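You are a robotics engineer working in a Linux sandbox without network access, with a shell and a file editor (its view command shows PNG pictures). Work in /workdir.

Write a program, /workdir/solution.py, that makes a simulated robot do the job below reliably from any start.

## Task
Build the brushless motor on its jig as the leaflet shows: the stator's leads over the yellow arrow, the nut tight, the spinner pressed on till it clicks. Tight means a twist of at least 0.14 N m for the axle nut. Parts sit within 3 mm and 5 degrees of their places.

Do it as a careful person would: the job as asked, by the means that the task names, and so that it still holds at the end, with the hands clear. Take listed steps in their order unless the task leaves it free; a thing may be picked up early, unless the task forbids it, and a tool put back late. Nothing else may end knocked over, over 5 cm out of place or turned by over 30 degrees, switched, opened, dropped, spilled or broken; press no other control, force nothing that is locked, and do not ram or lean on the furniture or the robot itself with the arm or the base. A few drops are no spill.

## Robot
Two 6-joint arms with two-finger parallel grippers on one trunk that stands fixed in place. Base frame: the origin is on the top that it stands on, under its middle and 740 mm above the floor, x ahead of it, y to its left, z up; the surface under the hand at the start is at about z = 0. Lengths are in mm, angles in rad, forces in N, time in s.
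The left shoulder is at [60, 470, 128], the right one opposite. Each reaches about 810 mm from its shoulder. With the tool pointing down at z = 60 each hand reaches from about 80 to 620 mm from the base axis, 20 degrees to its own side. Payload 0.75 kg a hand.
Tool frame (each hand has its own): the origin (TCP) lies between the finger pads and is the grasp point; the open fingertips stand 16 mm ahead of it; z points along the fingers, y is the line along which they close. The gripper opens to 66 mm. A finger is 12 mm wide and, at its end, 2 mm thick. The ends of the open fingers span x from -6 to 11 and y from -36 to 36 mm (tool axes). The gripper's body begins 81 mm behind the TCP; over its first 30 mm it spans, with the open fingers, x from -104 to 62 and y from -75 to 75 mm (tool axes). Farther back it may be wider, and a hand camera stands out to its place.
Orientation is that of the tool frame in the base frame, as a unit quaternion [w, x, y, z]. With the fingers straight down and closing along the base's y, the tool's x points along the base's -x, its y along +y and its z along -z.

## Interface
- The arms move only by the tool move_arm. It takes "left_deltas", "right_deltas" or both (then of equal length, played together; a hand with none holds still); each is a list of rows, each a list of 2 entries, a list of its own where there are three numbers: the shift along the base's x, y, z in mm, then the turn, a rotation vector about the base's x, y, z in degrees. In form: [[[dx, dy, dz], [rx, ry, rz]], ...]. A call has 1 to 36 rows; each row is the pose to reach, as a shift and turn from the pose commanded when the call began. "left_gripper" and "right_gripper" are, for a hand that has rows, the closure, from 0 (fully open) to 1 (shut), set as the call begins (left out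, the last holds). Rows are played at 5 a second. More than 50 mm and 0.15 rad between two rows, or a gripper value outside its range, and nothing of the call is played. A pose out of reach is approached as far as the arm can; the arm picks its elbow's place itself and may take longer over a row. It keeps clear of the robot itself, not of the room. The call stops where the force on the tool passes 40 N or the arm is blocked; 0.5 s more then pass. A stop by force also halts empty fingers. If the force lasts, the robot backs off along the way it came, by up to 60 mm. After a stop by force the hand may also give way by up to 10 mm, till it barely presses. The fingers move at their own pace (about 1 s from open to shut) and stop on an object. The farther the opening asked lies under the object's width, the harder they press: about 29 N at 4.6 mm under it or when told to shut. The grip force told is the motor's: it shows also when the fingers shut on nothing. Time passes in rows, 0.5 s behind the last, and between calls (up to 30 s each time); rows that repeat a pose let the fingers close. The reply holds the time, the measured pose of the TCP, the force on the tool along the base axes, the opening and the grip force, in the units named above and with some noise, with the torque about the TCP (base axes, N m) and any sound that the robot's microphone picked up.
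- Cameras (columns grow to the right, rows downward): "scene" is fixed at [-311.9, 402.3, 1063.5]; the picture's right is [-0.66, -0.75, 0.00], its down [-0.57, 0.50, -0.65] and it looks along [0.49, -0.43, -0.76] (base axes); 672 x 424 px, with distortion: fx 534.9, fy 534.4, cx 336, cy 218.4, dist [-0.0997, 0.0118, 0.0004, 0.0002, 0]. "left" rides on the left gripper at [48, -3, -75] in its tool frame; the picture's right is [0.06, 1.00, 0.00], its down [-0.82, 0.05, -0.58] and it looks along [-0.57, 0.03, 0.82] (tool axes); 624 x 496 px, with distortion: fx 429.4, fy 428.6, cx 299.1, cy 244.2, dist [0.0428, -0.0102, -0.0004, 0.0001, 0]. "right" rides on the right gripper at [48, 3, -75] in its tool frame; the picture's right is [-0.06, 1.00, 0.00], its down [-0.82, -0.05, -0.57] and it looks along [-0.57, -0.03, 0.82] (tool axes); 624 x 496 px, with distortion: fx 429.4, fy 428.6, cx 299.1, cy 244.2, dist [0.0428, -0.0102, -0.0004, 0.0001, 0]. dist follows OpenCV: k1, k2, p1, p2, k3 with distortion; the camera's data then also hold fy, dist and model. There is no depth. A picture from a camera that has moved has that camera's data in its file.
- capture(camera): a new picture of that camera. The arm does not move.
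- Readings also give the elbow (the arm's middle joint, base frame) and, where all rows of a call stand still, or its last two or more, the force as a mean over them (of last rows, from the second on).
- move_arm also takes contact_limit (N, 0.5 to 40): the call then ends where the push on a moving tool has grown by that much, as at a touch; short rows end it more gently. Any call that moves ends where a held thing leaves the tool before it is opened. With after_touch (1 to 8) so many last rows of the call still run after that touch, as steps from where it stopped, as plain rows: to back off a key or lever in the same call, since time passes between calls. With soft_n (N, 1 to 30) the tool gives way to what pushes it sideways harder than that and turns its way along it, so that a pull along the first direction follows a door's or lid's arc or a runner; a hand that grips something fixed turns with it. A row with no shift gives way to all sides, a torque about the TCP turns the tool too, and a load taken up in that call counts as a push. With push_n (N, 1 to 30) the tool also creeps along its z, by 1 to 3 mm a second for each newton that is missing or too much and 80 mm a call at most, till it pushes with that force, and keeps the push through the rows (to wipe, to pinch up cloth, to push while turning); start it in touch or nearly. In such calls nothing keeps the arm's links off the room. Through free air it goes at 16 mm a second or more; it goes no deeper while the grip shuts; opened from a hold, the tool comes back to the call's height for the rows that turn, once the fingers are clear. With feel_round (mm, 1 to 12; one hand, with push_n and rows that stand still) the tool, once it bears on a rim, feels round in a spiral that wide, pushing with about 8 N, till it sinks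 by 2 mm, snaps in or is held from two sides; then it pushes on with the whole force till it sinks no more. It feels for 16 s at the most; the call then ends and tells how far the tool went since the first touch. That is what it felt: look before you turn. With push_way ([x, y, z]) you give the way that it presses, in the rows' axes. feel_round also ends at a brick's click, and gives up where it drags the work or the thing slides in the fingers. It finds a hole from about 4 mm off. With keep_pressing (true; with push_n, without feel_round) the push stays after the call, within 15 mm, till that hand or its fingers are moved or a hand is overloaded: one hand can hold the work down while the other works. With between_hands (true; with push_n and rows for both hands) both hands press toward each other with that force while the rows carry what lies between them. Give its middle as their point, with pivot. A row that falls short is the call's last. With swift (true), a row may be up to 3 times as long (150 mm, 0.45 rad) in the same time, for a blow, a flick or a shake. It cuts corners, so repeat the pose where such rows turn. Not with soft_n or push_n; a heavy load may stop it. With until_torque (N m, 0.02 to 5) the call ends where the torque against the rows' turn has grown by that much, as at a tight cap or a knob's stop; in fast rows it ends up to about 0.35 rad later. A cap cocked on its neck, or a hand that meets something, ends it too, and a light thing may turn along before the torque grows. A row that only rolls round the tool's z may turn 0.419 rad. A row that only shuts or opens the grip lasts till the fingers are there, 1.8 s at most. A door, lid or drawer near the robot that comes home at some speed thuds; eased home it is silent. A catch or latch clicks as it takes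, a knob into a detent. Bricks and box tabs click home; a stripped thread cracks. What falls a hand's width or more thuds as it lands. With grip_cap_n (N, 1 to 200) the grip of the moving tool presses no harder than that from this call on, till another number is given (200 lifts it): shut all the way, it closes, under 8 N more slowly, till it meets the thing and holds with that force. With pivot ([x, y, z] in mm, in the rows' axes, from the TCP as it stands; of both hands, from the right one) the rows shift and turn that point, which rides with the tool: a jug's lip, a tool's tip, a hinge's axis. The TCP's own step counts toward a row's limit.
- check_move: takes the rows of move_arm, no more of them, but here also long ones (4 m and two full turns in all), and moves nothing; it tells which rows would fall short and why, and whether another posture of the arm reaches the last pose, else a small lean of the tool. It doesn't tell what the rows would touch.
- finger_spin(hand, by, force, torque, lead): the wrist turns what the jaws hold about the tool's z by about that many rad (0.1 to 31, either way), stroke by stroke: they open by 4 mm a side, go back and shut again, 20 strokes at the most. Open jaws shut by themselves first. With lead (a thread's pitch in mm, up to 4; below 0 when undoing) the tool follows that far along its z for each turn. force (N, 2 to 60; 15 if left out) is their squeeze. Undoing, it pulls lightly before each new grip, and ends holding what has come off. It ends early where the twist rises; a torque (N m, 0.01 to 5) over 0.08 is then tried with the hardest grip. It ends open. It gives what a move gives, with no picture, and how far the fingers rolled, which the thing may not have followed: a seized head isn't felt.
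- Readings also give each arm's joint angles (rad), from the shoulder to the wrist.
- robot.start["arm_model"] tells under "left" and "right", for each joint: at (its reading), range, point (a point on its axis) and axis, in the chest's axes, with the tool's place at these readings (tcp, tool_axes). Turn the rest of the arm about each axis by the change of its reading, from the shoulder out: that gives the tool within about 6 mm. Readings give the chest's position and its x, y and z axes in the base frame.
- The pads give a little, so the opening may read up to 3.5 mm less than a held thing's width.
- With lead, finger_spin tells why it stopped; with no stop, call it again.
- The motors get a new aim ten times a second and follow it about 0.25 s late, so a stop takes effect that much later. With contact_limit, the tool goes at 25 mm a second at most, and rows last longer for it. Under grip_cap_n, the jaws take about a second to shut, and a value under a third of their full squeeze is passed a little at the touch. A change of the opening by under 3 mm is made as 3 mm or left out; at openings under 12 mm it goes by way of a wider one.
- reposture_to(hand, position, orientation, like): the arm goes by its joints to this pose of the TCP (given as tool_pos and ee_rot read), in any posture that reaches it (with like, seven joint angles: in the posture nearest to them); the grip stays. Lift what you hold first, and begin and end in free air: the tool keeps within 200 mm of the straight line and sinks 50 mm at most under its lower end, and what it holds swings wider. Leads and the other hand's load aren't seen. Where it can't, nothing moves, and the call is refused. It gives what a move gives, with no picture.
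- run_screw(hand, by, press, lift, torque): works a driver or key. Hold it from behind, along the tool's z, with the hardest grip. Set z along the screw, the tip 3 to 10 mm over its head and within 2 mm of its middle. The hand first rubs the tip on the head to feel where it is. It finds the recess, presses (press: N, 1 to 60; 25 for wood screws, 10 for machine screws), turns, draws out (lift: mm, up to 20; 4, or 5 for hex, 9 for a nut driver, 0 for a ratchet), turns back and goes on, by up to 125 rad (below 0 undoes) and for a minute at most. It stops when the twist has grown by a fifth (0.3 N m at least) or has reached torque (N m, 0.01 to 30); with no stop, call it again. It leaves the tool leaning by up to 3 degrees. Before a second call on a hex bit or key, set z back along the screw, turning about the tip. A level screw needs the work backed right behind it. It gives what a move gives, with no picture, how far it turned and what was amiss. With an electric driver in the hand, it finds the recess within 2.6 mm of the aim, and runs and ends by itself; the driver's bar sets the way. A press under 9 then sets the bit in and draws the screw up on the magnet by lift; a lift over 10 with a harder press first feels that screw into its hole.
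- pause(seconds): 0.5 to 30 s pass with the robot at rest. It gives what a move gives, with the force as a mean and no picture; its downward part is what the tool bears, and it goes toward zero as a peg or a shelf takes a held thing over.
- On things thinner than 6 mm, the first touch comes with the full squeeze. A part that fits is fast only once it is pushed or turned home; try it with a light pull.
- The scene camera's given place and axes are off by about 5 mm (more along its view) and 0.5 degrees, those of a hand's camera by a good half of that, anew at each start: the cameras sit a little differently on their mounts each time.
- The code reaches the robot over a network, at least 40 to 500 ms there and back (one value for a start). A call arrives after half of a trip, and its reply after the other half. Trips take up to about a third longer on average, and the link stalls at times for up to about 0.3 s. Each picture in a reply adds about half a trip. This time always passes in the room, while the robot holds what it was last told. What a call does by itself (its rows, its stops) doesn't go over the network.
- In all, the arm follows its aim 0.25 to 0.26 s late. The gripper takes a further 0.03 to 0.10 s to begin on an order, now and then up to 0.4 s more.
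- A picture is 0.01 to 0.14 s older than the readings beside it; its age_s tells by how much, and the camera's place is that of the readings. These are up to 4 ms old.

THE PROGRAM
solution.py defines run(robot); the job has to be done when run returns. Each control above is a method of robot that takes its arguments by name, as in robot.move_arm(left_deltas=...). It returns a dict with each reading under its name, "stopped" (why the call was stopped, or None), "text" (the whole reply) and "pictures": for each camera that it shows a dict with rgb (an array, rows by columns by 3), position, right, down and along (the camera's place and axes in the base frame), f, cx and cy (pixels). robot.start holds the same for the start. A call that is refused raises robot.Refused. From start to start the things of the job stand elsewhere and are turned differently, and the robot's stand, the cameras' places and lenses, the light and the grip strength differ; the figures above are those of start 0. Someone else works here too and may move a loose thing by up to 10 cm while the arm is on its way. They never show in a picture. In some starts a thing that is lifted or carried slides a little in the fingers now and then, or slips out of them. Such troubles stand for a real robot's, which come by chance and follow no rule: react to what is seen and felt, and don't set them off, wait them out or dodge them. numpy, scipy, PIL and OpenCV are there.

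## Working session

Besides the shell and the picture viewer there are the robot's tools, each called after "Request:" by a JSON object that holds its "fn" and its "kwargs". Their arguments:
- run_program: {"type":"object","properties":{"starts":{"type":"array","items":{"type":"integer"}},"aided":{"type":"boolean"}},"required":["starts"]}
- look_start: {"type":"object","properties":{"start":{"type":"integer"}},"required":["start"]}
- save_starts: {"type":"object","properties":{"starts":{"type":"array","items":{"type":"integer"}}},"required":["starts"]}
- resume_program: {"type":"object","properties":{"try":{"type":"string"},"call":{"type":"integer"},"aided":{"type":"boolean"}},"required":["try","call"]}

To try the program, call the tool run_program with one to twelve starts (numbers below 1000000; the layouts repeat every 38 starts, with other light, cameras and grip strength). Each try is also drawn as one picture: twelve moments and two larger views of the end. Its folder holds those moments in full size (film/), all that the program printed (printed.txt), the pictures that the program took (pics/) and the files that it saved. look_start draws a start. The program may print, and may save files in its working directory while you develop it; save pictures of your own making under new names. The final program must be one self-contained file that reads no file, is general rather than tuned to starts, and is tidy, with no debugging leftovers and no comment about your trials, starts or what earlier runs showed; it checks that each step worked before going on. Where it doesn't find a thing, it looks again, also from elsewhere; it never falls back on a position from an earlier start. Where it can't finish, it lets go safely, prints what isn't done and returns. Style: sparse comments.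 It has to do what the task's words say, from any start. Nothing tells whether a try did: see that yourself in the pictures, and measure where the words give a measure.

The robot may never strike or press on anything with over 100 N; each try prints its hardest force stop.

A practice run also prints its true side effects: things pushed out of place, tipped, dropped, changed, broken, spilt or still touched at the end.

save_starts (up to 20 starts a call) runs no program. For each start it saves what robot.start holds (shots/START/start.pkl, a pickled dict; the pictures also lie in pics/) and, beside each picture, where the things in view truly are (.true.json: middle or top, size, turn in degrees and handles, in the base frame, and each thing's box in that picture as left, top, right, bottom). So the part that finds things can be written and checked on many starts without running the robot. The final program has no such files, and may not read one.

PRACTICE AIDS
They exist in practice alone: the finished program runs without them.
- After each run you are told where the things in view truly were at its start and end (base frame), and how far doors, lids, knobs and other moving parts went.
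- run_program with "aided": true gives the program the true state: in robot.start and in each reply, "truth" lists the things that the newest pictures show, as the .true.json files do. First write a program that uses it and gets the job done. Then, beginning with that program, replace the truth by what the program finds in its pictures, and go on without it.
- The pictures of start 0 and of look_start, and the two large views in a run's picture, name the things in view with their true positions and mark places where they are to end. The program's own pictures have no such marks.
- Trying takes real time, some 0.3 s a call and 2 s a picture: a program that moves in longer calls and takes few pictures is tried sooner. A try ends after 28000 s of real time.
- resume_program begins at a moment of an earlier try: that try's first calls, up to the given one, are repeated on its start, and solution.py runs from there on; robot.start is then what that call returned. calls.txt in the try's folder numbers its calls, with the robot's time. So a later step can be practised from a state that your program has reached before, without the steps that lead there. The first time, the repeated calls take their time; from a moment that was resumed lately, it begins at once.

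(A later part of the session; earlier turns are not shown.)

```bash
cd /workdir && cat src/70_bench.py src/65_moves.py
```

```text
# ---------------------------------------------------------------- looking round

PARKING = {"left": pose(facing(0), [330, 450, 260]), "right": pose(facing(0), [330, -450, 260])}
TURNS = (0, 0.7, -0.7, 1.5, -1.5, 2.3, -2.3)
SURVEY = {"right": [(x, y, 10) for k, x in enumerate((130, 270, 410, 540))
                    for y in (-520, -345, -170, 5, 180)[::-1 if k % 2 else 1]],
          "left": [(x, y, 10) for x in (150, 330, 510) for y in (60, 220, 380)]}
TILES = lattice((0, -720, 0), (700, 460, 0), 66)


class Bench:
    """The two hands and what is known of the things round them."""

    def __init__(self, robot):
        self.robot = robot
        self.right, self.left = Hand(robot, "right"), Hand(robot, "left")
        self.room = Room()
        self.room.set_walls(610, -610)  # The hands keep inside these till the walls have been seen.
        self.jig, self.stack = None, []
        self.loose = {}
        self.last_seen = {part: np.array([300.0, -150, 0]) for part in PARTS}
        self.mistaken = {part: [] for part in PARTS}

    def set_jig(self, T):
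        self.jig = pose(rot(Z * azimuth(T[:3, 0])), T[:3, 3] * [1, 1, 0])
        self.room.set_jig(self.jig, self.stack)

    def set_part(self, part, T):
        self.loose[part], self.room.solids[part], self.last_seen[part] = T, part_solids(part, T), T[:3, 3]

    def unset_part(self, part):
        self.loose.pop(part, None)
        self.room.solids.pop(part, None)

    def travel(self, hand, goal, onward=()):
        """Goes to a pose by a clear way; tells whether there was one."""
        path = route(hand, self.room, goal, onward)
        done = path is not None and hand.follow(path)
        say("travel", hand.side, goal[:3, 3], path and len(path), done, hand.tool()[:3, 3] - goal[:3, 3], hand.reply["stopped"]) #dev
        return done

    def park(self, hand):
        hand.grip(66)
        if not any(self.travel(hand, shift(P) @ PARKING[hand.side]) for P in ((0, 0, 0), (-40, 0, 30), (0, 0, 60))):
            raise Trouble(f"the {hand.side} arm cannot get out of the way")

    def ready(self, hand):
        """Clears the way for a hand."""
        other = self.left if hand is self.right else self.right
        if norm(other.tool()[:3, 3] - PARKING[other.side][:3, 3]) > 90:
            self.park(other)
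        if not hand.sights:
            self.calibrate(hand)

    def view(self, hand, target, wishes):
        """A picture of a target from the first of some (turn, lean, distance) that can be reached."""
        for wish in wishes:
            T = viewpoint(hand, target, *wish)
            sight = np.linspace(apply(T, hand.seat[:3, 3]), target, 12)[:-3]
            if (hand.joints(T) is not None and self.room.gaps(T, gripper_balls(66)).min() > 15
                    and self.room.gaps(np.eye(4), np.c_[sight, np.zeros(9)], ["axle"]).min() > 5
                    and self.travel(hand, T)):
                return hand.look()
        return None

    def calibrate(self, hand):
        """Learns an arm's flaws by looking at the jig from several sides."""
        if hand is self.right:
            views = [[(turn, lean, distance)] for turn, lean, distance in [
                (0, 0, 320), (0, -0.3, 215), (1.2, 0.1, 210), (2.3, -0.1, 210), (0, 0.1, 205),
                (-1.2, 0.1, 210), (-2.3, -0.1, 210), (-0.6, -0.2, 270), (0.5, 0.45, 230)]]
        else:
            views = [[(turn, lean + more, distance + 150 * more) for more in np.arange(0, 0.65, 0.1)]
                     for turn, lean, distance in [(0, 0.1, 340), (0.35, 0.3, 290), (-0.35, 0.3, 290),
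                                                  (0, 0.5, 260), (0, 0.2, 250)]]
        pictures = []
        for wishes in views:
            picture = self.view(hand, apply(self.jig, Z * 35), wishes)
            if picture is None:
                continue
            pictures.append(picture)
            if len(pictures) == 1:
                hand.find_fingers(pictures)
                picture.pose = hand.camera(picture.q)
            guess = self.jig
            if len(hand.sights) < 3:
                guess = spot_jig(picture, self.jig[:3, 3], 60, azimuth(self.jig[:3, 0]) + np.arange(-2, 3) * 0.07)[0]
            fit = Fit([picture], jig_shape(self.stack), guess, [30, 30, 30, 0.1, 0.1, 0.1], (10, 7, 5, 3, 2, 2))
            say("cal", hand.side, fit.hits, fit.quality, offset(self.jig, fit.pose) * DEG) #dev
            if fit.quality > 0.55 and fit.hits > 40:
                if not self.right.sights:
                    self.set_jig(self.jig @ inv(fit.pose) @ by_arrow(picture, fit.pose))
                    fit = Fit([picture], jig_shape(), by_arrow(picture, fit.pose), fit.slack, (3, 2))
                hand.learn(picture, self.jig, fit)
        if len(hand.sights) < 2 or not hand.find_fingers(pictures):
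            raise Trouble(f"the {hand.side} arm could not take its bearings from the jig")
        hand.learn()
        say("flaws", hand.flaws[:12] * 1000, hand.flaws[12:15], hand.flaws[15:18] * 1000, hand.flaws[18:], offset(hand.mount, hand.seat) * DEG, hand.bias) #dev

    def sight_jig(self, picture, part=None, T=None):
        """The jig's pose as this picture has it, leaving out what a part at T covers."""
        view, shape = picture.without(T, part.radius + 1, 0, part.height) if part else picture, jig_shape(self.stack)
        fit = Fit([view], shape, self.jig, [1.5, 1.5, 1, 0.004, 0.004, 0.01], (7, 5, 3, 2, 2))
        if fit.quality < 0.65:
            starts = [best_shift(view, shape, self.jig @ pose(rot(Z * yaw)), 25)[1] for yaw in np.arange(-3, 4) * 0.05]
            fit = best_fit([fit] + [Fit([view], shape, S, fit.slack, (5, 3, 2, 2)) for S in starts])
        say("jig", fit.hits, fit.quality, offset(self.jig, fit.pose) * DEG) #dev
        if fit.quality < 0.5 or fit.hits < 20:
            return self.jig
        self.set_jig(fit.pose)
        return fit.pose

    def survey(self, hand, targets):
        wishes = [(turn, lean, 340) for turn in (0, 0.8, -0.8, 1.7, -1.7) for lean in (-0.15, 0.05, 0.25, 0.45)]
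        pictures = [picture for P in targets if (picture := self.view(hand, np.array(P, float), wishes))]
        for picture in pictures:
            self.room.cover(picture, ["robot", "leaflet", "axle", *self.loose])
        return pictures

    def look_round(self):
        """Finds the jig, the things that stand about and the parts."""
        for hand in (self.left, self.right):
            self.park(hand)
        for away in (0, 0, 90):
            if away:
                self.travel(self.right, shift([-away, 0, away]) @ PARKING["right"])
            scene = Picture(self.robot.capture(camera="scene")["pictures"]["scene"])
            if (jig := find_jig(scene)) is not None:
                break
        else:
            raise Trouble("the jig is not to be seen")
        self.set_jig(jig)
        self.room.set_leaflet(find_leaflet(scene, self.jig))
        self.ready(self.right)
        mark("survey") #dev
        pictures = self.survey(self.right, SURVEY["right"])
        mark("survey") #dev
        plan = wood_plan(pictures)
        self.room.set_walls(table_reach(plan[305:], PLAN[305:, 0, 0]), table_reach(plan[:, 95::-1].T, PLAN[0, 95::-1, 1]))
        boards = find_boards(pictures, plan)
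        for T in boards:
            self.room.add_board(T)
        for part in (STATOR, BELL, LOWER_BEARING, UPPER_BEARING, COLLAR, SPACER, NUT, SPINNER):
            self.pick_out(part, pictures, TILES, 0.58)
        boards.sort(key=lambda T: norm(T[:3, 3] - self.last_seen[SPACER]) - norm(T[:3, 3] - self.last_seen[COLLAR]))
        for T, pegs in zip(boards, (STATOR_PEGS, ROTOR_PEGS)):
            self.room.add_pegs(T, pegs)

    def pick_out(self, part, pictures, tiles, least):
        score, T = find_part(pictures, self.room, part, tiles, self.mistaken[part])
        if score > least:
            self.set_part(part, T)
            say("found", part.name, score, truth(part, T, True)) #dev
        for picture in pictures:
            picture.slope_maps.clear()
            self.room.cover(picture, [part])
        return score > least

    def search(self, part):
        """Looks for a part: round where it last was, then everywhere, then with the other hand."""
        near = self.last_seen[part] * [1, 1, 0]
        pictures = self.survey(self.right, near + [(-60, -60, 10), (-60, 60, 10), (60, 60, 10), (60, -60, 10)])
        if self.pick_out(part, pictures, TILES[norm(TILES - near) < 200], 0.62):
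            return
        pictures += self.survey(self.right, SURVEY["right"])
        if self.pick_out(part, pictures, TILES, 0.58):
            return
        self.ready(self.left)
        pictures += self.survey(self.left, SURVEY["left"])
        self.ready(self.right)
        if not self.pick_out(part, pictures, TILES, 0.4):
            raise Lost(f"the {part.name} is nowhere to be seen")

    def locate(self, part):
        """Has a close look at a loose part, searching for it if it is not where it was."""
        self.right.grip(66)
        for _ in range(4):
            if part not in self.loose:
                self.search(part)
            T = self.loose[part]
            for turns in (TURNS, TURNS[3:] + TURNS[1:3], TURNS[::-1]):
                wishes = [(turn, lean, distance) for distance in (190, 240, 300, 380)
                          for lean in (0, 0.25, 0.5) for turn in turns]
                picture = self.view(self.right, apply(T, part.middle), wishes)
                if picture is None:
                    return T
                fit = recognise(picture, part, T, 10, 3, 0.2)
                say("locate", part.name, fit.hits, fit.quality, offset(T, fit.pose) * DEG, "truth", truth(part, fit.pose)) #dev
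                if fit.quality > 0.6:
                    self.set_part(part, self.room.grounded(part, fit.pose, picture.eye))
                    return self.loose[part]
                if fit.quality < 0.4:
                    break
            self.unset_part(part)
            self.mistaken[part].append(T[:3, 3])
        raise Trouble(f"the {part.name} cannot be made out")


# ---------------------------------------------------------------- planning moves

HOVER = 36.0
PAD = 3.6  # The middle of the finger pads lies this far toward the camera from the tool's axis.


def cheapest(options):
    return sorted((option for option in options if option[0] < np.inf), key=lambda option: option[0])


def within_reach(hand, T):
    """Joints for a pose, or for one a little nearer to or farther from the shoulder."""
    outward = unit((T[:3, 3] - hand.chain.shoulder) * [1, 1, 0])
    for change in (0, -15, 15, -35, 35, -70, 70, -120):
        q = hand.joints(shift(outward * change) @ T)
        if q is not None:
            return q
    return None


def twist(hand, tools):
    """How far the wrist has to roll for these tool poses."""
    outward = unit((tools[..., :3, 3] - hand.chain.shoulder) * [1, 1, 0])
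    return np.arccos(np.clip((tools[..., :3, 1] * np.cross(Z, outward)).sum(-1), -1, 1))


def strain(hand, tools):
    worst = 0
    for T in tools:
        if worst < np.inf:
            worst = max(worst, hand.chain.strain(hand.joints(T)))
    return worst


def route(hand, room, goal, onward=()):
    """A clear path of joint poses to a goal, as low as it can be; None if there is none."""
    balls = gripper_balls(round(hand.width))
    if hand.part:
        balls = np.concatenate([balls, load_balls(hand.part, hand.held)])
    now, end, beyond = hand.tool(), hand.joints(goal), [hand.joints(T) for T in onward]
    if any(q is None for q in [end, *beyond]):
        return None
    middle = pose(facing(0), [290, 0.5 * hand.chain.shoulder[1], 230])
    ways = [(height, []) for height in (0, 85, 118, 150, 200, 260)] + [(170, [middle])]
    ways = ways[int(norm(goal[:2, 3] - now[:2, 3]) > 70):]
    for clearance, (height, detour) in itertools.product((12, 4), ways):
        raised = [[shift(Z * (height - T[2, 3])) @ T] if T[2, 3] < height - 5 else [] for T in (now, goal)]
        stops = [hand.q, *(within_reach(hand, T) for T in raised[0] + detour + raised[1]), end]
        if any(q is None for q in stops):
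            continue
        legs = list(zip(stops, stops[1:]))
        poses = np.array([now] + [hand.tool(q) for a, b in legs for q in hand.between(a, b, 10)])
        gaps = room.gaps(poses, balls)
        needed = [gaps[k] - 1 + 0.25 * norm(poses[:, :3, 3] - poses[k, :3, 3])[:, None] for k in (0, -1)]
        if (gaps >= np.minimum(clearance, np.minimum(*needed))).all():
            path = [q for a, b in legs for q in [a] + hand.between(a, b)][1:]
            if all(map(hand.chain.tucked_in, path[2:])) and hand.allowed(path + beyond):
                return path
    return None


def viewpoint(hand, target, turn, lean, distance):
    """The tool pose from which the camera sees a target just beyond the fingertips."""
    R = facing(azimuth(target - hand.chain.shoulder) + turn, lean)
    return pose(R, target - R @ (hand.seat[:3, 3] + distance * np.array([-0.45, 0, 0.893])))


def grasps(part, T):
    """Tool poses in the frame of a part at T that come from above, with a cost for each."""
    up = T[2, :3]
    if abs(up[2]) > 0.87:
        yaws, reach = np.radians(np.arange(5, 360, 10)), 3
    else:
        yaws = azimuth(up) + np.radians([0, 12, -12, 24, -24, 180, 168, 192, 156, 204])
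        reach = 0.35 * part.radius
    found = []
    for yaw in yaws:
        for lean in np.radians(np.arange(-180, 180, 7.5)):
            R = facing(yaw, lean)
            if up @ R[:, 2] > -0.6 or up[2] > 0.87 and abs(lean) > 0.8:
                continue
            height = min(part.tips + 3 + 4 * abs(np.sin(lean)), part.height - 3 * (abs(lean) > 0.8))
            if up[2] < -0.87:
                height = min(height, part.height / 2)
            pad = np.array([0 if part is NUT and lean == 0 else PAD, 0, 16 - reach])
            cost = 4 * np.arccos(min(1, -up @ R[:, 2])) ** 2 + 12 * (up @ R[:, 1]) ** 2
            found.append((pose(R, Z * height - R @ pad), cost + (part is STATOR and abs(R[0, 1]) > 0.8)))
    if abs(up[2]) < 0.3:
        for roll, side in itertools.product((0, 0.2, -0.2), (-1, 1)):
            down = -heading(azimuth(up) + roll)
            R = np.column_stack([np.cross(Z * side, down), Z * side, down])
            found.append((pose(R, part.middle - R @ [PAD, 0, 18.5 - part.radius]), 3 + 10 * roll ** 2))
    return np.array([G for G, _ in found]), np.array([cost for _, cost in found])


class OnAxle:
    """The poses in which a part can end on the axle."""

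    def __init__(self, jig, part):
        poses = spun(jig @ shift(Z * part.seat))
        self.poses = poses[[len(poses) // 2]] if part is STATOR else poses
        self.rise = max(AXLE_TOP, NUT.seat + NUT.height * (part is SPINNER)) + 14 - part.seat
        self.steepest = 0.1 if part is NUT else 1.45 if part is SPINNER else 1.0

    def ends(self, held):
        return self.poses


class SetAside:
    """Poses in which a part can rest on free spots, standing or else lying."""
    rise, steepest = 30, 1.0

    def __init__(self, part, spots, lying):
        self.part, self.spots, self.lying = part, spots, lying

    def ends(self, held):
        if not self.lying:
            return np.concatenate([spun(spot, 8) for spot in self.spots])
        back = -inv(held)[:3, 2]
        up, lean = unit(back * [1, 1, 0]), np.arcsin(back[2])
        pitch = np.clip(lean - np.clip(lean, -0.75, 0.75), -0.7, 0.3)
        return self.spots @ self.part.resting(rot(-Y * pitch) @ np.array([Z, np.cross(up, Z), up]))


def best_places(hand, room, part, held, goal, count):
    """Those of a goal's poses that the hand can take a part down to, as (cost, pose), best first."""
    places, found = goal.ends(held), []
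    places = places[slant(places @ inv(held)) < goal.steepest]
    if not len(places):
        return []
    tools = places @ inv(held)
    balls = gripper_balls(round(part.breadth(inv(held)) + 6))
    costs = room.crowding(shift(Z * 2.5) @ tools, balls, [part])
    if np.isinf(costs).all():
        costs = room.crowding(shift(Z * 9) @ tools, balls, [part]) + LAST_RESORT
    costs += 0.5 * twist(hand, tools) ** 2 + 4 * slant(tools) ** 2
    for k in np.argsort(costs)[:min(40, np.isfinite(costs).sum())]:
        if sum(cost <= costs[k] for cost, _ in found) >= count:
            break
        found.append((costs[k] + strain(hand, [shift(Z * up) @ tools[k] for up in (-3, goal.rise)]), places[k]))
    return cheapest(found)[:count]


def best_grasps(hand, room, part, T, goal, tried=()):
    """Grasps that are clear and in reach at both ends, as (cost, grasp, opening), best first."""
    choices, base_costs = grasps(part, T)
    for tool in tried:
        if norm(tool[:3, 3] - T[:3, 3]) < 50:
            base_costs += 2.0 * (abs((T @ choices)[:, :3, 1] @ tool[:3, 1]) > 0.93)
    useful = [slant(goal.ends(inv(G))[:1] @ G)[0] < goal.steepest - 0.05 for G in choices]
    breadths, options, found = np.array([part.breadth(G) for G in choices]), [], []
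    for breadth, (spare, extra) in itertools.product(set(breadths[useful]), ((15, 0), (9, 1.5))):
        opening, group = min(66, round(breadth + spare)), useful & (breadths == breadth)
        tools = T @ choices[group]
        costs = base_costs[group] + extra + 0.15 * twist(hand, tools) ** 2
        for back in (0, 15, HOVER):
            costs += room.crowding(tools @ shift(-Z * back), gripper_balls(opening), [part]) / 2
        options += [(cost, G, opening) for cost, G in zip(costs, choices[group])]
    for cost, G, opening in cheapest(options):
        cost += strain(hand, [T @ G, T @ G @ shift(-Z * HOVER), shift(Z * 30) @ T @ G])
        if cost < LAST_RESORT:
            places = best_places(hand, room, part, inv(G), goal, 1)
            found += [(cost + more, G, opening) for more, _ in places if more < LAST_RESORT]
        if len(found) == 12:
            break
    return cheapest(found)


def free_spots(hand, room, part, lying):
    """Clear places on the table or a board that a hand can reach, and the right one take a part from."""
    width = {STATOR: 40, SPINNER: 32}.get(part, part.radius + 4)
    points = lattice((140, -540, 0), (500, 140, 0), 12)
    points[:, 2] = room.ground(points, width + 6)
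    points = points[np.isfinite(points[:, 2])]
    spots = np.array([shift(P) for P in points])
    ring = np.concatenate([arc(r, z, 10, ANY)[:, 0] for r in (width, width / 2, 1) for z in (6, 22)])
    gaps = room.gaps(spots, np.c_[ring, np.zeros(len(ring))], ["table", "boards", part]).min(1)
    far = np.maximum(norm(points[:, :2] - hand.chain.shoulder[:2]), norm(points[:, :2] - RIGHT_SHOULDER))
    headroom = room.gaps(spots, np.array([[0, 0, 130, 0]]), ["table", part]).min(1)
    costs = (np.maximum(1 - gaps / 45, 0) * 3 + np.maximum(1 - headroom / 115, 0) * 4
             + (np.maximum(abs(far - 400) - 90, 0) / 80) ** 2)
    chosen = []
    for k in np.argsort(np.where(gaps > 8, costs, np.inf))[:(gaps > 8).sum()]:
        if all(norm(points[k] - spot[:3, 3]) > 45 for spot in chosen):
            chosen.append(spots[k])
        if len(chosen) == 5:
            break
    if not lying or not chosen:
        return np.array(chosen)
    spots = np.concatenate([spun(spot, 12) for spot in chosen])
    tools = spots @ pose(facing(np.pi, 0.75), Z * (part.radius + 12))
    near = norm((tools @ [0, 0, -200, 1])[:, :2] - RIGHT_SHOULDER)
    clear = room.gaps(tools, gripper_balls(round(part.waist + 15)), ["table", part]).min(1) > 4
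    return spots[clear & (near > 230) & (near < 520)]


def asides(hand, room, part):
    goals = (SetAside(part, free_spots(hand, room, part, lying), lying)
             for lying in (False, True)[:1 + (part is SPINNER)])
    return [goal for goal in goals if len(goal.spots)]
```

```bash
cd /workdir && cat src/40_parts.py src/63_search.py
```

```text
# ---------------------------------------------------------------- the parts
# A part's frame lies in the middle of its foot, with z along its bore.

def stator_coils():
    ends, sides = [], []
    for angle in (np.arange(12) + 0.5) * np.pi / 6:
        u, v = heading(angle), heading(angle + np.pi / 2)
        ends.append(line(u * 20.9 - 2 * v + Z * 17.7, u * 20.9 + 2 * v + Z * 17.7, 2, u, COPPER))
        ends.append(line(u * 13.75 - 2 * v + Z * 18, u * 13.75 + 2 * v + Z * 18, 2, -u, COPPER))
        for side in (v, -v):
            edge = side * 3.44 + Z * 17.7
            sides.append(line(u * 16 + edge, u * 19 + edge, 2, side, COPPER))
    return np.concatenate(ends), np.concatenate(sides)


COIL_ENDS, COIL_SIDES = stator_coils()
LEADS = np.concatenate([line((26, 5.77, 2.66), (35, 5.77, 2.66), 8, Y, BLUE),
                        line((26, -5.77, 2.66), (35, -5.77, 2.66), 8, -Y, RED)])


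def leads_shape(eye):
    return LEADS[~behind(LEADS[:, 0], eye, 23.5, 0, 18)]


def stator_shape(eye):
    return np.concatenate([COIL_ENDS, turned_away(COIL_SIDES, eye), leads_shape(eye)])


def bearing_shape(eye):
    return np.concatenate([arc(11.23, 8, 36, RED), bore(7.48, 8, 24, RED)])


def spacer_shape(eye):
    return np.concatenate([outline([(8, 0), (8, 8.6)], BRASS, eye, 1.5),
                           turned_away(bore(5.2, 8.6, 20, BRASS), eye)])


def bell_shape(eye):
    ring = arc(28.24, 19.2, 48, BLUE)
    return np.concatenate([ring[~behind(ring[:, 0], eye, 18, 19.2, 41)], bore(8.31, 41, 24, ANY),
                           turned_away(arc(16.47, 41, 36, ANY), eye, 0.05), flanks(16.47, 27, 38, 4, ANY, eye)])


def collar_shape(eye):
    return np.concatenate([outline([(11.02, 3.3), (11.02, 10)], RED, eye),
                           turned_away(bore(5.31, 10, 20, RED), eye)])


def nut_shape(eye):
    edges = outline([(12.03, 0), (12.03, 12.5)], DARK, eye)
    edges[edges[:, 0, 2] > 12.4, 3] = ANY  # Its top may glint.
    return edges


SPINNER_PROFILE = [(19.8, 0), (19.5, 18.5), (18.1, 29.5), (13.3, 41.2), (6, 48.7), (0.5, 51.3)]


def spinner_shape(eye):
    edges = outline(SPINNER_PROFILE, ANY, eye, 2.5)
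    return np.concatenate([edges, arc(16.8, 0, 36, DARK)]) if eye[2] < -25 else edges


class Part:
    """waist is the width that the fingers grip, tips how far over its foot they end, seat its foot's height."""

    def __init__(self, name, shape, radius, height, waist, tips, seat):
        self.name, self.shape, self.radius, self.height = name, shape, radius, height
        self.waist, self.tips, self.seat = waist, tips, seat
        self.middle = Z * height / 2
        self.bulk, self.profile = [(radius, 0, height)], [(radius, 0), (radius, height)]

    def breadth(self, grasp):
        return self.height if abs(grasp[2, 1]) > 0.7 else self.waist

    def resting(self, R):
        """The pose with these axes that has its lowest point at z = 0 and its middle over the origin."""
        depth = max(r * norm(R[2, :2]) - (z - self.height / 2) * R[2, 2] for r, z in self.profile)
        return pose(R, Z * depth) @ shift(-self.middle)


STATOR = Part("stator", stator_shape, 23.5, 18, 46, 6.5, 25.4)
LOWER_BEARING = Part("lower bearing", bearing_shape, 13, 8, 26, 2.5, 43)
SPACER = Part("spacer", spacer_shape, 8, 9, 16, 2.5, 51)
UPPER_BEARING = Part("upper bearing", bearing_shape, 13, 8, 26, 2.5, 60)
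BELL = Part("rotor bell", bell_shape, 28.3, 41, 33, 25, 29.4)
COLLAR = Part("collar", collar_shape, 11, 10, 22, 4.2, 68.4)
NUT = Part("nut", nut_shape, 12.2, 13, 24, 3, 79)
SPINNER = Part("spinner", spinner_shape, 19.8, 51.3, 39, 7, 65)
BELL.bulk = [(28.3, 0, 20), (16.5, 20, 41)]
SPINNER.profile = SPINNER_PROFILE
PARTS = [STATOR, LOWER_BEARING, SPACER, UPPER_BEARING, BELL, COLLAR, NUT, SPINNER]
PLAIN = (SPACER, COLLAR, NUT)  # Their outlines hardly tell a lean.


def turned(T, part, angle):
    """A part's pose after a turn about the vertical through its middle."""
    middle = apply(T, part.middle)
    return pose(rot(Z * angle), middle) @ shift(-middle) @ T


def spun(T, count=24):
    return np.array([T @ pose(rot(Z * 2 * np.pi * k / count)) for k in range(count)])


def lead_signal(picture, T):
    """How plainly the blue, yellow and red leads show where a stator at T has them."""
    along, across, lead = np.meshgrid([27, 29.5, 32, 34.5, 36.5], [-1.5, 0, 1.5], [3.85, 0, -3.85])
    pixels = picture.project(np.stack([along, across + lead, 0 * along + 3.5], -1), T)
    blue, yellow, red = np.moveaxis(sample(picture.rgb, pixels), 2, 0)
    signal = np.minimum((blue - yellow) @ BLUE, (red - yellow) @ RED) / (yellow.mean(-1) + 20)
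    return np.sort(signal * picture.shows(pixels).all(-1), 1)[:, -2].max()


def by_leads(pictures, T, doubt=0.3):
    """Which of the twelve like turns of a stator its leads show; T itself unless another is plainly better."""
    poses = spun(T, 12)
    signals = np.array([max(lead_signal(picture, S) for picture in pictures) for S in poses])
    return poses[signals.argmax()] if signals.max() > signals[0] + doubt else T


def leeway(part, T, sideways, rise, lean):
    """How far a fit may stray from T, in the part's axes."""
    if part in PLAIN:
        lean = min(lean, 0.015)
    return [*norm(T[:3, :3].T * [sideways, sideways, rise]), lean, lean, 0.15 if part is STATOR else 1e-3]


def recognise(picture, part, T, span, rise, lean):
    """The best fit of a part within span mm sideways of T; its height and lean may be about so far off."""
    slack = leeway(part, T, 4, rise, lean)
    angles = {STATOR: (0, 0.17, -0.17), SPINNER: (0, 0.15, -0.15)}.get(part, [0])

    def best(kept, guesses):
        slid = [best_shift(picture, part.shape, turned(S, part, angle), span)[1] for S in guesses for angle in angles]
        return best_fit(Fit([picture], part.shape, S, slack, (7, 5, 3, 2, 2)) for S in [kept, *slid])

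    fit = best(T, [T])
    if fit.quality < 0.8 and (lean > 0.1 or part not in PLAIN):
        other = best(fit.pose, [nudged(T, [0, 0, 0, *heading(k * np.pi / 3) * 1.2 * lean]) for k in range(6)])
        fit = other if other.score > fit.score + 0.08 * (part in PLAIN) else fit
    if part in PLAIN and 0.03 < tilt(fit.pose) < 0.6 and lean > 0.1:
        level = pose(swing(fit.pose[:3, 2], Z) @ fit.pose[:3, :3], apply(fit.pose, part.middle) - part.middle)
        other = best(level, [level])
        fit = other if other.score > fit.score - 0.04 else fit
    if part is STATOR:
        return Fit([picture], part.shape, by_leads([picture], fit.pose), slack, (3, 2, 2))
    fit.pose = pose(swing(T[:3, 2], fit.pose[:3, 2]) @ T[:3, :3], fit.pose[:3, 3])
    return fit



# ---------------------------------------------------------------- finding the parts

def tipped(angle, count):
    return [rot(heading(2 * np.pi * k / count) * angle) for k in range(count)]


def usual_rests(part):
    if part is SPINNER:
        return tipped(np.pi / 2, 16)
    return [rot(Z * yaw) for yaw in ((0, 0.17, 0.35) if part is STATOR else (0,))]


def odd_rests(part):
    if part is SPINNER:
        return [np.eye(3)] + tipped(2.0, 16)
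    return [lean @ R for lean in tipped(0.3, 6) for R in usual_rests(part)]


def best_views(pictures, point, radius, count):
    """The pictures that show a place best."""
    ranked = []
    for picture in pictures:
        ray = picture.eye - point
        shown = picture.shows(picture.project(point + radius * heading(np.arange(8) * np.pi / 4))).mean()
        if shown > 0.6 and ray[2] > 0.55 * norm(ray):
            ranked.append((shown ** 2 * ray[2] / norm(ray) ** 2, picture))
    return [picture for _, picture in sorted(ranked, key=lambda view: -view[0])[:count]]


def is_plain(picture, point, span):
    pixels = picture.project(point + lattice((-span, -span, 0), (span, span, 0), 2))
    return (abs(sample(np.abs(picture.slopes(ANY)), pixels)) * picture.shows(pixels) > 5).sum() < 12


def is_vacant(room, part, T):
    middle = np.array([[*apply(T, part.middle), 0]])
    return room.gaps(np.eye(4), middle, ["table", "boards", "rails", "pegs", "jig", part]).min() > 0.3 * part.height


def scan(pictures, room, part, rests, tiles):
    """The likeliest poses of a part among tiles of the table, apart from each other and from known things."""
    coarse = {picture: picture.reduced(2) if part is SPINNER else picture for picture in pictures}
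    found = []
    for P in tiles:
        P = P + Z * room.ground(P)
        for picture in best_views(pictures, P, 25, 3):
            if not is_plain(picture, P + Z * 10, 40):
                found += [(*best_shift(coarse[picture], part.shape, shift(P) @ T, 36), picture) for T in rests]
    found.sort(key=lambda candidate: -candidate[0])
    reaches = (8, 5, 3, 2) if part is SPINNER else (4, 3, 2)
    fits = (Fit([picture], part.shape, T, leeway(part, T, 5, 6, 0.15), reaches)
            for score, T, picture in found if score > 0.12 and is_vacant(room, part, T))
    chosen = []
    for fit in sorted(itertools.islice(fits, 40 + 10 * len(rests)), key=lambda fit: -fit.score):
        if all(norm(apply(fit.pose - T, part.middle)) > 18 for T in chosen):
            chosen.append(fit.pose)
    return chosen[:6]


def confirm(pictures, part, T):
    """How well a part near T shows in the pictures together, and its pose."""
    views = best_views(pictures, apply(T, part.middle), part.radius, 4)
    if not views:
        return 0, T
    starts = [T, best_fit(recognise(picture, part, T, 10, 6, 0.15) for picture in views).pose]
    ray = unit(views[0].eye - T[:3, 3])
    T = best_fit(Fit(views, part.shape, shift(ray * step) @ S, leeway(part, T, 8, 8, 0.15), (6, 4, 3, 2))
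                 for S in starts for step in (-9, 0, 9, 18)).pose
    if part is STATOR:
        T = by_leads(views, T, 0)
    fits = [Fit([picture], part.shape, T, leeway(part, T, 1.5, 1, 0.01), (4, 3, 2)) for picture in views]
    return sum(fit.hits for fit in fits) / (sum(fit.visible for fit in fits) + 20), T


def find_part(pictures, room, part, tiles, mistaken):
    """The best score and pose for a part; places where it was sought in vain count for less."""
    found = [(0, None)]
    for rests, doubt in ((usual_rests, 0), (odd_rests, 0.06)):
        for T in scan(pictures, room, part, [part.resting(R) for R in rests(part)], tiles):
            score, T = confirm(pictures, part, T)
            if is_vacant(room, part, T):
                found.append((score - doubt - 0.15 * sum(norm(T[:3, 3] - P) < 20 for P in mistaken), T))
        if highest(found)[0] > 0.7:
            break
    say("find", part.name, [(round(float(v), 2), apply(T, part.middle).round()) for v, T in sorted(found[1:], key=lambda f: -f[0])[:3]]) #dev
    return highest(found)


def on_axle(pictures, part, seat):
    """The best fit of a part anywhere on the axle; the pictures are posed in the jig's frame."""
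    top = seat[2, 3] + part.height
    views = [picture.without(np.eye(4), 5, top + 3, AXLE_TOP) if top < AXLE_TOP - 3 else picture for picture in pictures]
    slack = leeway(part, seat, 1.5, 3, 0.05)
    fit = Fit(views, part.shape, seat, slack, (6, 4, 3, 2, 2))
    if fit.quality < 0.75:
        starts = [recognise(view, part, shift(Z * up) @ seat, 4, 5, 0.2).pose for view in views for up in (6, 15, 28)]
        fit = best_fit([fit] + [Fit(views, part.shape, T, slack, (5, 3, 2, 2)) for T in starts if norm(T[:2, 3]) < 8])
    if part is STATOR:
        fit.pose = by_leads(views, fit.pose)
    return fit
```

```bash
cd /workdir && cat src/10_geometry.py src/20_picture.py
```

```text
"""Builds the brushless motor on its jig. Lengths are in mm, angles in rad."""
import contextlib
import copy
import functools
import itertools

import cv2
import numpy as np
from scipy.ndimage import gaussian_filter1d
from scipy.optimize import least_squares
from scipy.spatial.transform import Rotation

X, Y, Z = np.eye(3)
DOWN = np.diag([-1.0, 1.0, -1.0])


class Lost(Exception):
    """Something is missing that the job cannot do without."""


class Trouble(Exception):
    """A step did not work out."""


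# ---------------------------------------------------------------- geometry

def rot(vector):
    return cv2.Rodrigues(np.asarray(vector, float))[0]


def rotvec(R):
    return Rotation.from_matrix(R).as_rotvec()


def pose(R=None, t=(0, 0, 0)):
    T = np.eye(4)
    T[:3, 3] = t
    if R is not None:
        T[:3, :3] = R
    return T


def shift(t):
    return pose(None, t)


def inv(T):
    return pose(T[:3, :3].T, -T[:3, :3].T @ T[:3, 3])


def apply(T, points):
    return np.asarray(points, float) @ T[:3, :3].T + T[:3, 3]


def nudged(T, step):
    return T @ pose(rot(step[3:]), step[:3])


def offset(A, B):
    """The step that takes pose A to pose B, in A's axes."""
    D = inv(A) @ B
    return np.r_[D[:3, 3], rotvec(D[:3, :3])]


def norm(v):
    return np.linalg.norm(v, axis=-1)


def unit(v):
    return v / np.maximum(norm(v), 1e-9)[..., None]


def heading(angle):
    angle = np.asarray(angle, float)
    return np.stack([np.cos(angle), np.sin(angle), 0 * angle], -1)


def azimuth(v):
    return np.arctan2(v[1], v[0])


def wrap(angle):
    return (angle + np.pi) % (2 * np.pi) - np.pi


def swing(a, b):
    """The smallest rotation that takes direction a to direction b."""
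    axis = np.cross(a, b)
    return rot(unit(axis) * np.arctan2(norm(axis), np.dot(a, b)))


def tilt(T):
    return np.arccos(np.clip(T[2, 2], -1, 1))


def slant(tools):
    return np.arccos(np.clip(-tools[..., 2, 2], -1, 1))


def orthonormal(M):
    u, _, vt = np.linalg.svd(M)
    return u @ vt


def lattice(low, high, step):
    axes = [np.linspace(a, b, int(np.ceil((b - a) / step)) + 1) for a, b in zip(low, high)]
    return np.stack(np.meshgrid(*axes), -1).reshape(-1, 3)


def facing(yaw, lean=0.0):
    """Tool axes: the camera looks toward yaw; the fingers lean that way from straight down."""
    return rot(Z * yaw) @ rot(-Y * lean) @ DOWN


# ---------------------------------------------------------------- pictures and edge fitting

BLUE = np.array([-0.5, -0.5, 1.0])
DARK = np.array([-0.4, -0.4, -0.4])
WHITE = np.array([0.0, 0.0, 1.0])
WOOD = np.array([1.0, 0.0, -1.0])
RED = np.array([1.0, -1.5, 0.5])
BRASS = np.array([0.3, 0.5, -1.3])
COPPER = np.array([1.0, -0.6, -0.4])
ANY = np.zeros(3)
TINT = 1.35 * np.eye(3) - 0.3  # Makes a change of hue count for more than one of brightness.


class Picture:
    def __init__(self, data):
        self.rgb = np.asarray(data["rgb"], np.float32)
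        self.size = np.array(self.rgb.shape[1::-1])
        self.focal = np.array([data["f"], data.get("fy", data["f"])])
        self.centre = np.array([data["cx"], data["cy"]])
        self.dist = np.array(data.get("dist", np.zeros(5)), float)
        axes = np.column_stack([data["right"], data["down"], data["along"]])
        self.told = pose(orthonormal(axes), data["position"])
        self.pose = self.told
        self.free = np.pad(np.ones(self.size[::-1] - 2, np.float32), 1)
        self.slope_maps = {}

    @property
    def eye(self):
        return self.pose[:3, 3]

    def lens(self, P):
        depth = np.maximum(P[..., 2], 1e-3)
        x, y = np.clip(P[..., 0] / depth, -1.5, 1.5), np.clip(P[..., 1] / depth, -1.5, 1.5)
        k1, k2, p1, p2, k3 = self.dist
        r = x * x + y * y
        gain = 1 + r * (k1 + r * (k2 + r * k3))
        return self.centre + self.focal * np.stack(
            [x * gain + 2 * p1 * x * y + p2 * (r + 2 * x * x),
             y * gain + p1 * (r + 2 * y * y) + 2 * p2 * x * y], -1)

    def project(self, points, T=np.eye(4)):
        return self.lens(apply(inv(self.pose) @ T, points))

    def at_height(self, pixels, z):
        K = np.array([[self.focal[0], 0, self.centre[0]], [0, self.focal[1], self.centre[1]], [0, 0, 1]])
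        flat = cv2.undistortPoints(np.asarray(pixels, float).reshape(-1, 1, 2), K, self.dist)[:, 0]
        rays = np.c_[flat, np.ones(len(flat))] @ self.pose[:3, :3].T
        return self.eye + rays * ((z - self.eye[2]) / np.minimum(rays[:, 2], -1e-3))[:, None]

    def shows(self, pixels):
        return sample(self.free, pixels) > 0.99

    def hide(self, pixels, margin=3):
        hull = cv2.convexHull(np.round(pixels).astype(np.int32).reshape(-1, 2))
        cv2.fillConvexPoly(self.free, hull, 0)
        cv2.polylines(self.free, [hull], True, 0, 2 * margin)

    def without(self, T, radius, low, high):
        """This picture with a cylinder hidden."""
        view = copy.copy(self)
        view.free = self.free.copy()
        view.hide(self.project(np.concatenate([arc(radius, z, 16, ANY)[:, 0] for z in (low, high)]), T))
        return view

    def reduced(self, factor):
        view = copy.copy(self)
        view.size, view.slope_maps = self.size // factor, {}
        width, height = view.size * factor
        view.rgb, view.free = (cv2.resize(image[:height, :width], view.size, interpolation=cv2.INTER_AREA)
                               for image in (self.rgb, self.free))
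        view.focal, view.centre = self.focal / factor, (self.centre + 0.5) / factor - 0.5
        return view

    def slopes(self, colour):
        """The gradient of a colour at each pixel, as a complex number."""
        key = tuple(colour)
        if key not in self.slope_maps:
            if any(key):
                smooth = cv2.GaussianBlur(self.rgb @ np.float32(colour), (0, 0), 1.3)
                down, right = np.gradient(smooth)
                self.slope_maps[key] = np.complex64(right + 1j * down)
            else:
                maps = np.array([self.slopes(c) for c in (DARK, 1.5 * BLUE)])
                self.slope_maps[key] = np.where(abs(maps[0]) > abs(maps[1]), *maps)
        return self.slope_maps[key]


def sample(image, pixels):
    flat = np.asarray(pixels, np.float32).reshape(-1, 2)
    rows = np.zeros((-(-max(len(flat), 1) // 1024) * 1024, 2), np.float32)
    rows[:len(flat)] = flat
    values = cv2.remap(image, rows.reshape(-1, 1024, 2), None, cv2.INTER_LINEAR)
    return values.reshape(len(rows), -1)[:len(flat)].reshape(np.shape(pixels)[:-1] + image.shape[2:])


# A rim is an array of edge points, each with its place, its tangent, the way out of the
# thing, and the colour weights that are higher inside than outside.

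def rim(points, along, out, colour):
    return np.stack(np.broadcast_arrays(points, along, out, colour), 1).astype(float)


def line(a, b, count, out, colour):
    a, b = np.asarray(a, float), np.asarray(b, float)
    return rim(a + (b - a) * (np.arange(count)[:, None] + 0.5) / count, unit(b - a), out, colour)


def arc(radius, z, count, colour, start=0.0, end=2 * np.pi, centre=(0, 0, 0)):
    out = heading(start + (end - start) * (np.arange(count) + 0.5) / count)
    return rim(out * radius + Z * z + centre, np.cross(Z, out), out, colour)


def bore(radius, z, count, colour):
    return arc(radius, z, count, colour) * np.array([1, 1, -1, 1])[:, None]


def turned_away(edges, eye, limit=0.0):
    return edges[(unit(eye - edges[:, 0]) * edges[:, 2]).sum(1) < limit]


def flanks(radius, low, high, count, colour, eye):
    """The two straight sides of an upright cylinder's outline."""
    if norm(eye[:2]) < radius + 0.25 * abs(eye[2] - high):
        return np.zeros((0, 4, 3))
    outs = heading(azimuth(eye) + np.array([-1, 1]) * np.arccos(radius / norm(eye[:2])))
    return np.concatenate([line(o * radius + Z * low, o * radius + Z * high, count, o, colour) for o in outs])


def outline(profile, colour, eye, spacing=2.0):
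    """The outline of a convex turned shape, given as (radius, z) from its foot up."""
    corners = np.array(profile, float)
    faces = unit(np.diff(corners, axis=0))[:, ::-1] * [1, -1]
    faces = np.concatenate([[[0, -1]], faces, [[0, 1]]])
    edges = []
    for (r, z), below, above in zip(corners, faces, faces[1:]):
        ring = arc(r, z, int(2 * np.pi * r / spacing), colour)
        normals = [ring[:, 2] * face[0] + Z * face[1] for face in (below, above)]
        fronts = [((eye - ring[:, 0]) * n).sum(1) > 0 for n in normals]
        ring[:, 2] = unit(sum(normals))
        edges.append(ring[fronts[0] != fronts[1]])
    for a, b, face in zip(corners, corners[1:], faces[1:]):
        cosine = (face @ a - face[1] * eye[2]) / (face[0] * norm(eye[:2]) + 1e-9)
        length = norm(b - a) * norm(np.cross(unit(eye), Z))
        if abs(cosine) < 0.97 and length > spacing:
            for o in heading(azimuth(eye) + np.array([-1, 1]) * np.arccos(cosine)):
                edges.append(line(o * a[0] + Z * a[1], o * b[0] + Z * b[1], int(length / spacing),
                                  o * face[0] + Z * face[1], colour))
    return np.concatenate(edges)


def behind(points, eye, radius, low, high):
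    """Which points an upright cylinder round the origin hides."""
    rays = eye - points
    steps = (np.linspace(low, high, 12)[:, None] - points[:, 2]) / np.maximum(rays[:, 2], 1e-3)
    passed = points[:, :2] + steps[..., None] * rays[:, :2]
    return ((norm(passed) < radius) & (steps > 1e-3)).any(0)


def drawn(picture, T, edges):
    """Edge points in the picture, with their tangents and outward normals."""
    at, ahead, outside = picture.project(edges[:, 0] + 0.1 * np.array([0 * edges[:, 1], edges[:, 1], edges[:, 2]]), T)
    tangent = unit(ahead - at)
    normal = tangent[:, ::-1] * [-1, 1]
    return at, tangent, normal * np.where(((outside - at) * normal).sum(1) < 0, -1, 1)[:, None]


def agreement(picture, T, edges, shifts):
    """How well edges agree with the picture's, from 0 to 1, when moved by each of some level shifts."""
    at, _, normal = drawn(picture, T, edges)
    moves = np.float32([picture.project(edges[:, 0], shift(way) @ T) - at for way in (X, Y)])
    u, v = (np.clip(np.float32(shifts) @ moves[..., k] + np.float32(at[:, k] + 0.5), 0, picture.size[k] - 1)
            .astype(int) for k in (0, 1))
    index, total = v * picture.size[0] + u, 0
    for colour in np.unique(edges[:, 3], axis=0):
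        same = (edges[:, 3] == colour).all(1)
        slope = picture.slopes(colour).take(index[:, same]) * np.complex64(normal[same] @ [-1, 1j])
        strength = np.maximum((slope.real if colour.any() else abs(slope.real)) - abs(slope.imag), 0)
        total += (picture.free.take(index[:, same]) * strength / (strength + 4)).sum(1)
    return total / max(len(edges), 1) + np.zeros(len(shifts))


def best_shift(picture, shape, T, span):
    """Slides a shape sideways by up to span mm; gives the best agreement and the pose for it."""
    step = max(0.6, 2 * norm(picture.eye - T[:3, 3]) / picture.focal[0])
    shifts = lattice((-span, -span, 0), (span, span, 0), step)
    scores = agreement(picture, T, shape(apply(inv(T), picture.eye)), shifts[:, :2])
    return scores.max(), shift(shifts[scores.argmax()]) @ T


def find_edges(picture, T, edges, reach):
    """Looks across each edge point for the picture's edge, up to reach pixels away."""
    colour = edges[:, 3]
    at, tangent, normal = drawn(picture, T, edges)
    steps = np.arange(-reach - 2, reach + 2.1, 0.5)
    across = at[:, None] + normal[:, None] * steps[:, None]
    profile = sum(sample(picture.rgb, across + k * tangent[:, None]) for k in (-1, 0, 1)) / 3
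    slope = -2 * gaussian_filter1d(profile, 1.6, axis=1, order=1)
    strength = np.where(colour.any(1)[:, None], (slope * colour[:, None]).sum(2), norm(slope @ TINT))
    seen = picture.shows(across)
    strength = np.where(seen, strength, 0)
    best = np.argmax((strength * (1 - 0.4 * (steps / (reach + 2)) ** 2))[:, 4:-4], 1) + 4
    before, peak, after = (strength[np.arange(len(at)), best + k] for k in (-1, 0, 1))
    fine = np.clip(0.5 * (before - after) / np.minimum(before - 2 * peak + after, -1e-6), -1, 1)
    found = at + normal * (steps[best] + 0.5 * fine)[:, None]
    sharp = (peak > 2.5) & (peak > 0.97 * np.maximum(before, after)) & (np.minimum(before, after) > 0)
    visible = seen[:, len(steps) // 2 - 4:len(steps) // 2 + 5].all(1)
    return found, normal, sharp & visible, visible


class Fit:
    """The pose near a guess at which a shape's edges lie on those in the pictures.

    Blur makes things look a little larger or smaller, so the edges may also move outward together.
    """

    def __init__(self, pictures, shape, guess, slack, reaches=(8, 5, 3, 2, 2), start=None):
        prior = np.diag(1 / np.r_[slack, 0.35] ** 2)
        T = guess if start is None else start
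        for reach in reaches:
            rows, misses, self.visible = [np.zeros((0, 7))], [np.zeros(0)], 0
            for picture in pictures:
                edges = shape(apply(inv(T), picture.eye))
                found, normal, good, visible = find_edges(picture, T, edges, reach)
                points, normal = edges[good, 0], normal[good]
                at = picture.project(points, T)
                moves = ((picture.project(points + 0.01 * np.eye(3)[:, None], T) - at) * normal).sum(2).T * 100
                rows.append(np.c_[moves, np.cross(points, moves), np.ones(len(at))])
                misses.append(((at - found[good]) * normal).sum(1))
                self.visible += visible.sum()
            A, miss = np.concatenate(rows), np.concatenate(misses)
            drift, step = np.r_[offset(guess, T), 0], np.zeros(7)
            for scale in np.geomspace(reach, max(0.45, reach / 5), 6):
                weight = 1 / (1 + ((miss + A @ step) / scale) ** 2) / 0.7 ** 2
                info = A.T @ (A * weight[:, None])
                step = -np.linalg.solve(info + prior, A.T @ (weight * miss) + prior @ drift)
            T = nudged(T, step[:6])
        self.pose, self.slack = T, slack
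        self.info = info[:6, :6] - np.outer(info[:6, 6], info[6, :6]) / (info[6, 6] + prior[6, 6])
        self.hits = int((abs(miss + A @ step) < max(1.0, 140 / norm(pictures[0].eye - T[:3, 3]))).sum())
        self.quality, self.score = self.hits / max(self.visible, 1), self.hits / (self.visible + 20)


def best_fit(fits):
    return max(fits, key=lambda fit: fit.score)


def highest(candidates):
    return max(candidates, key=lambda candidate: candidate[0])
```

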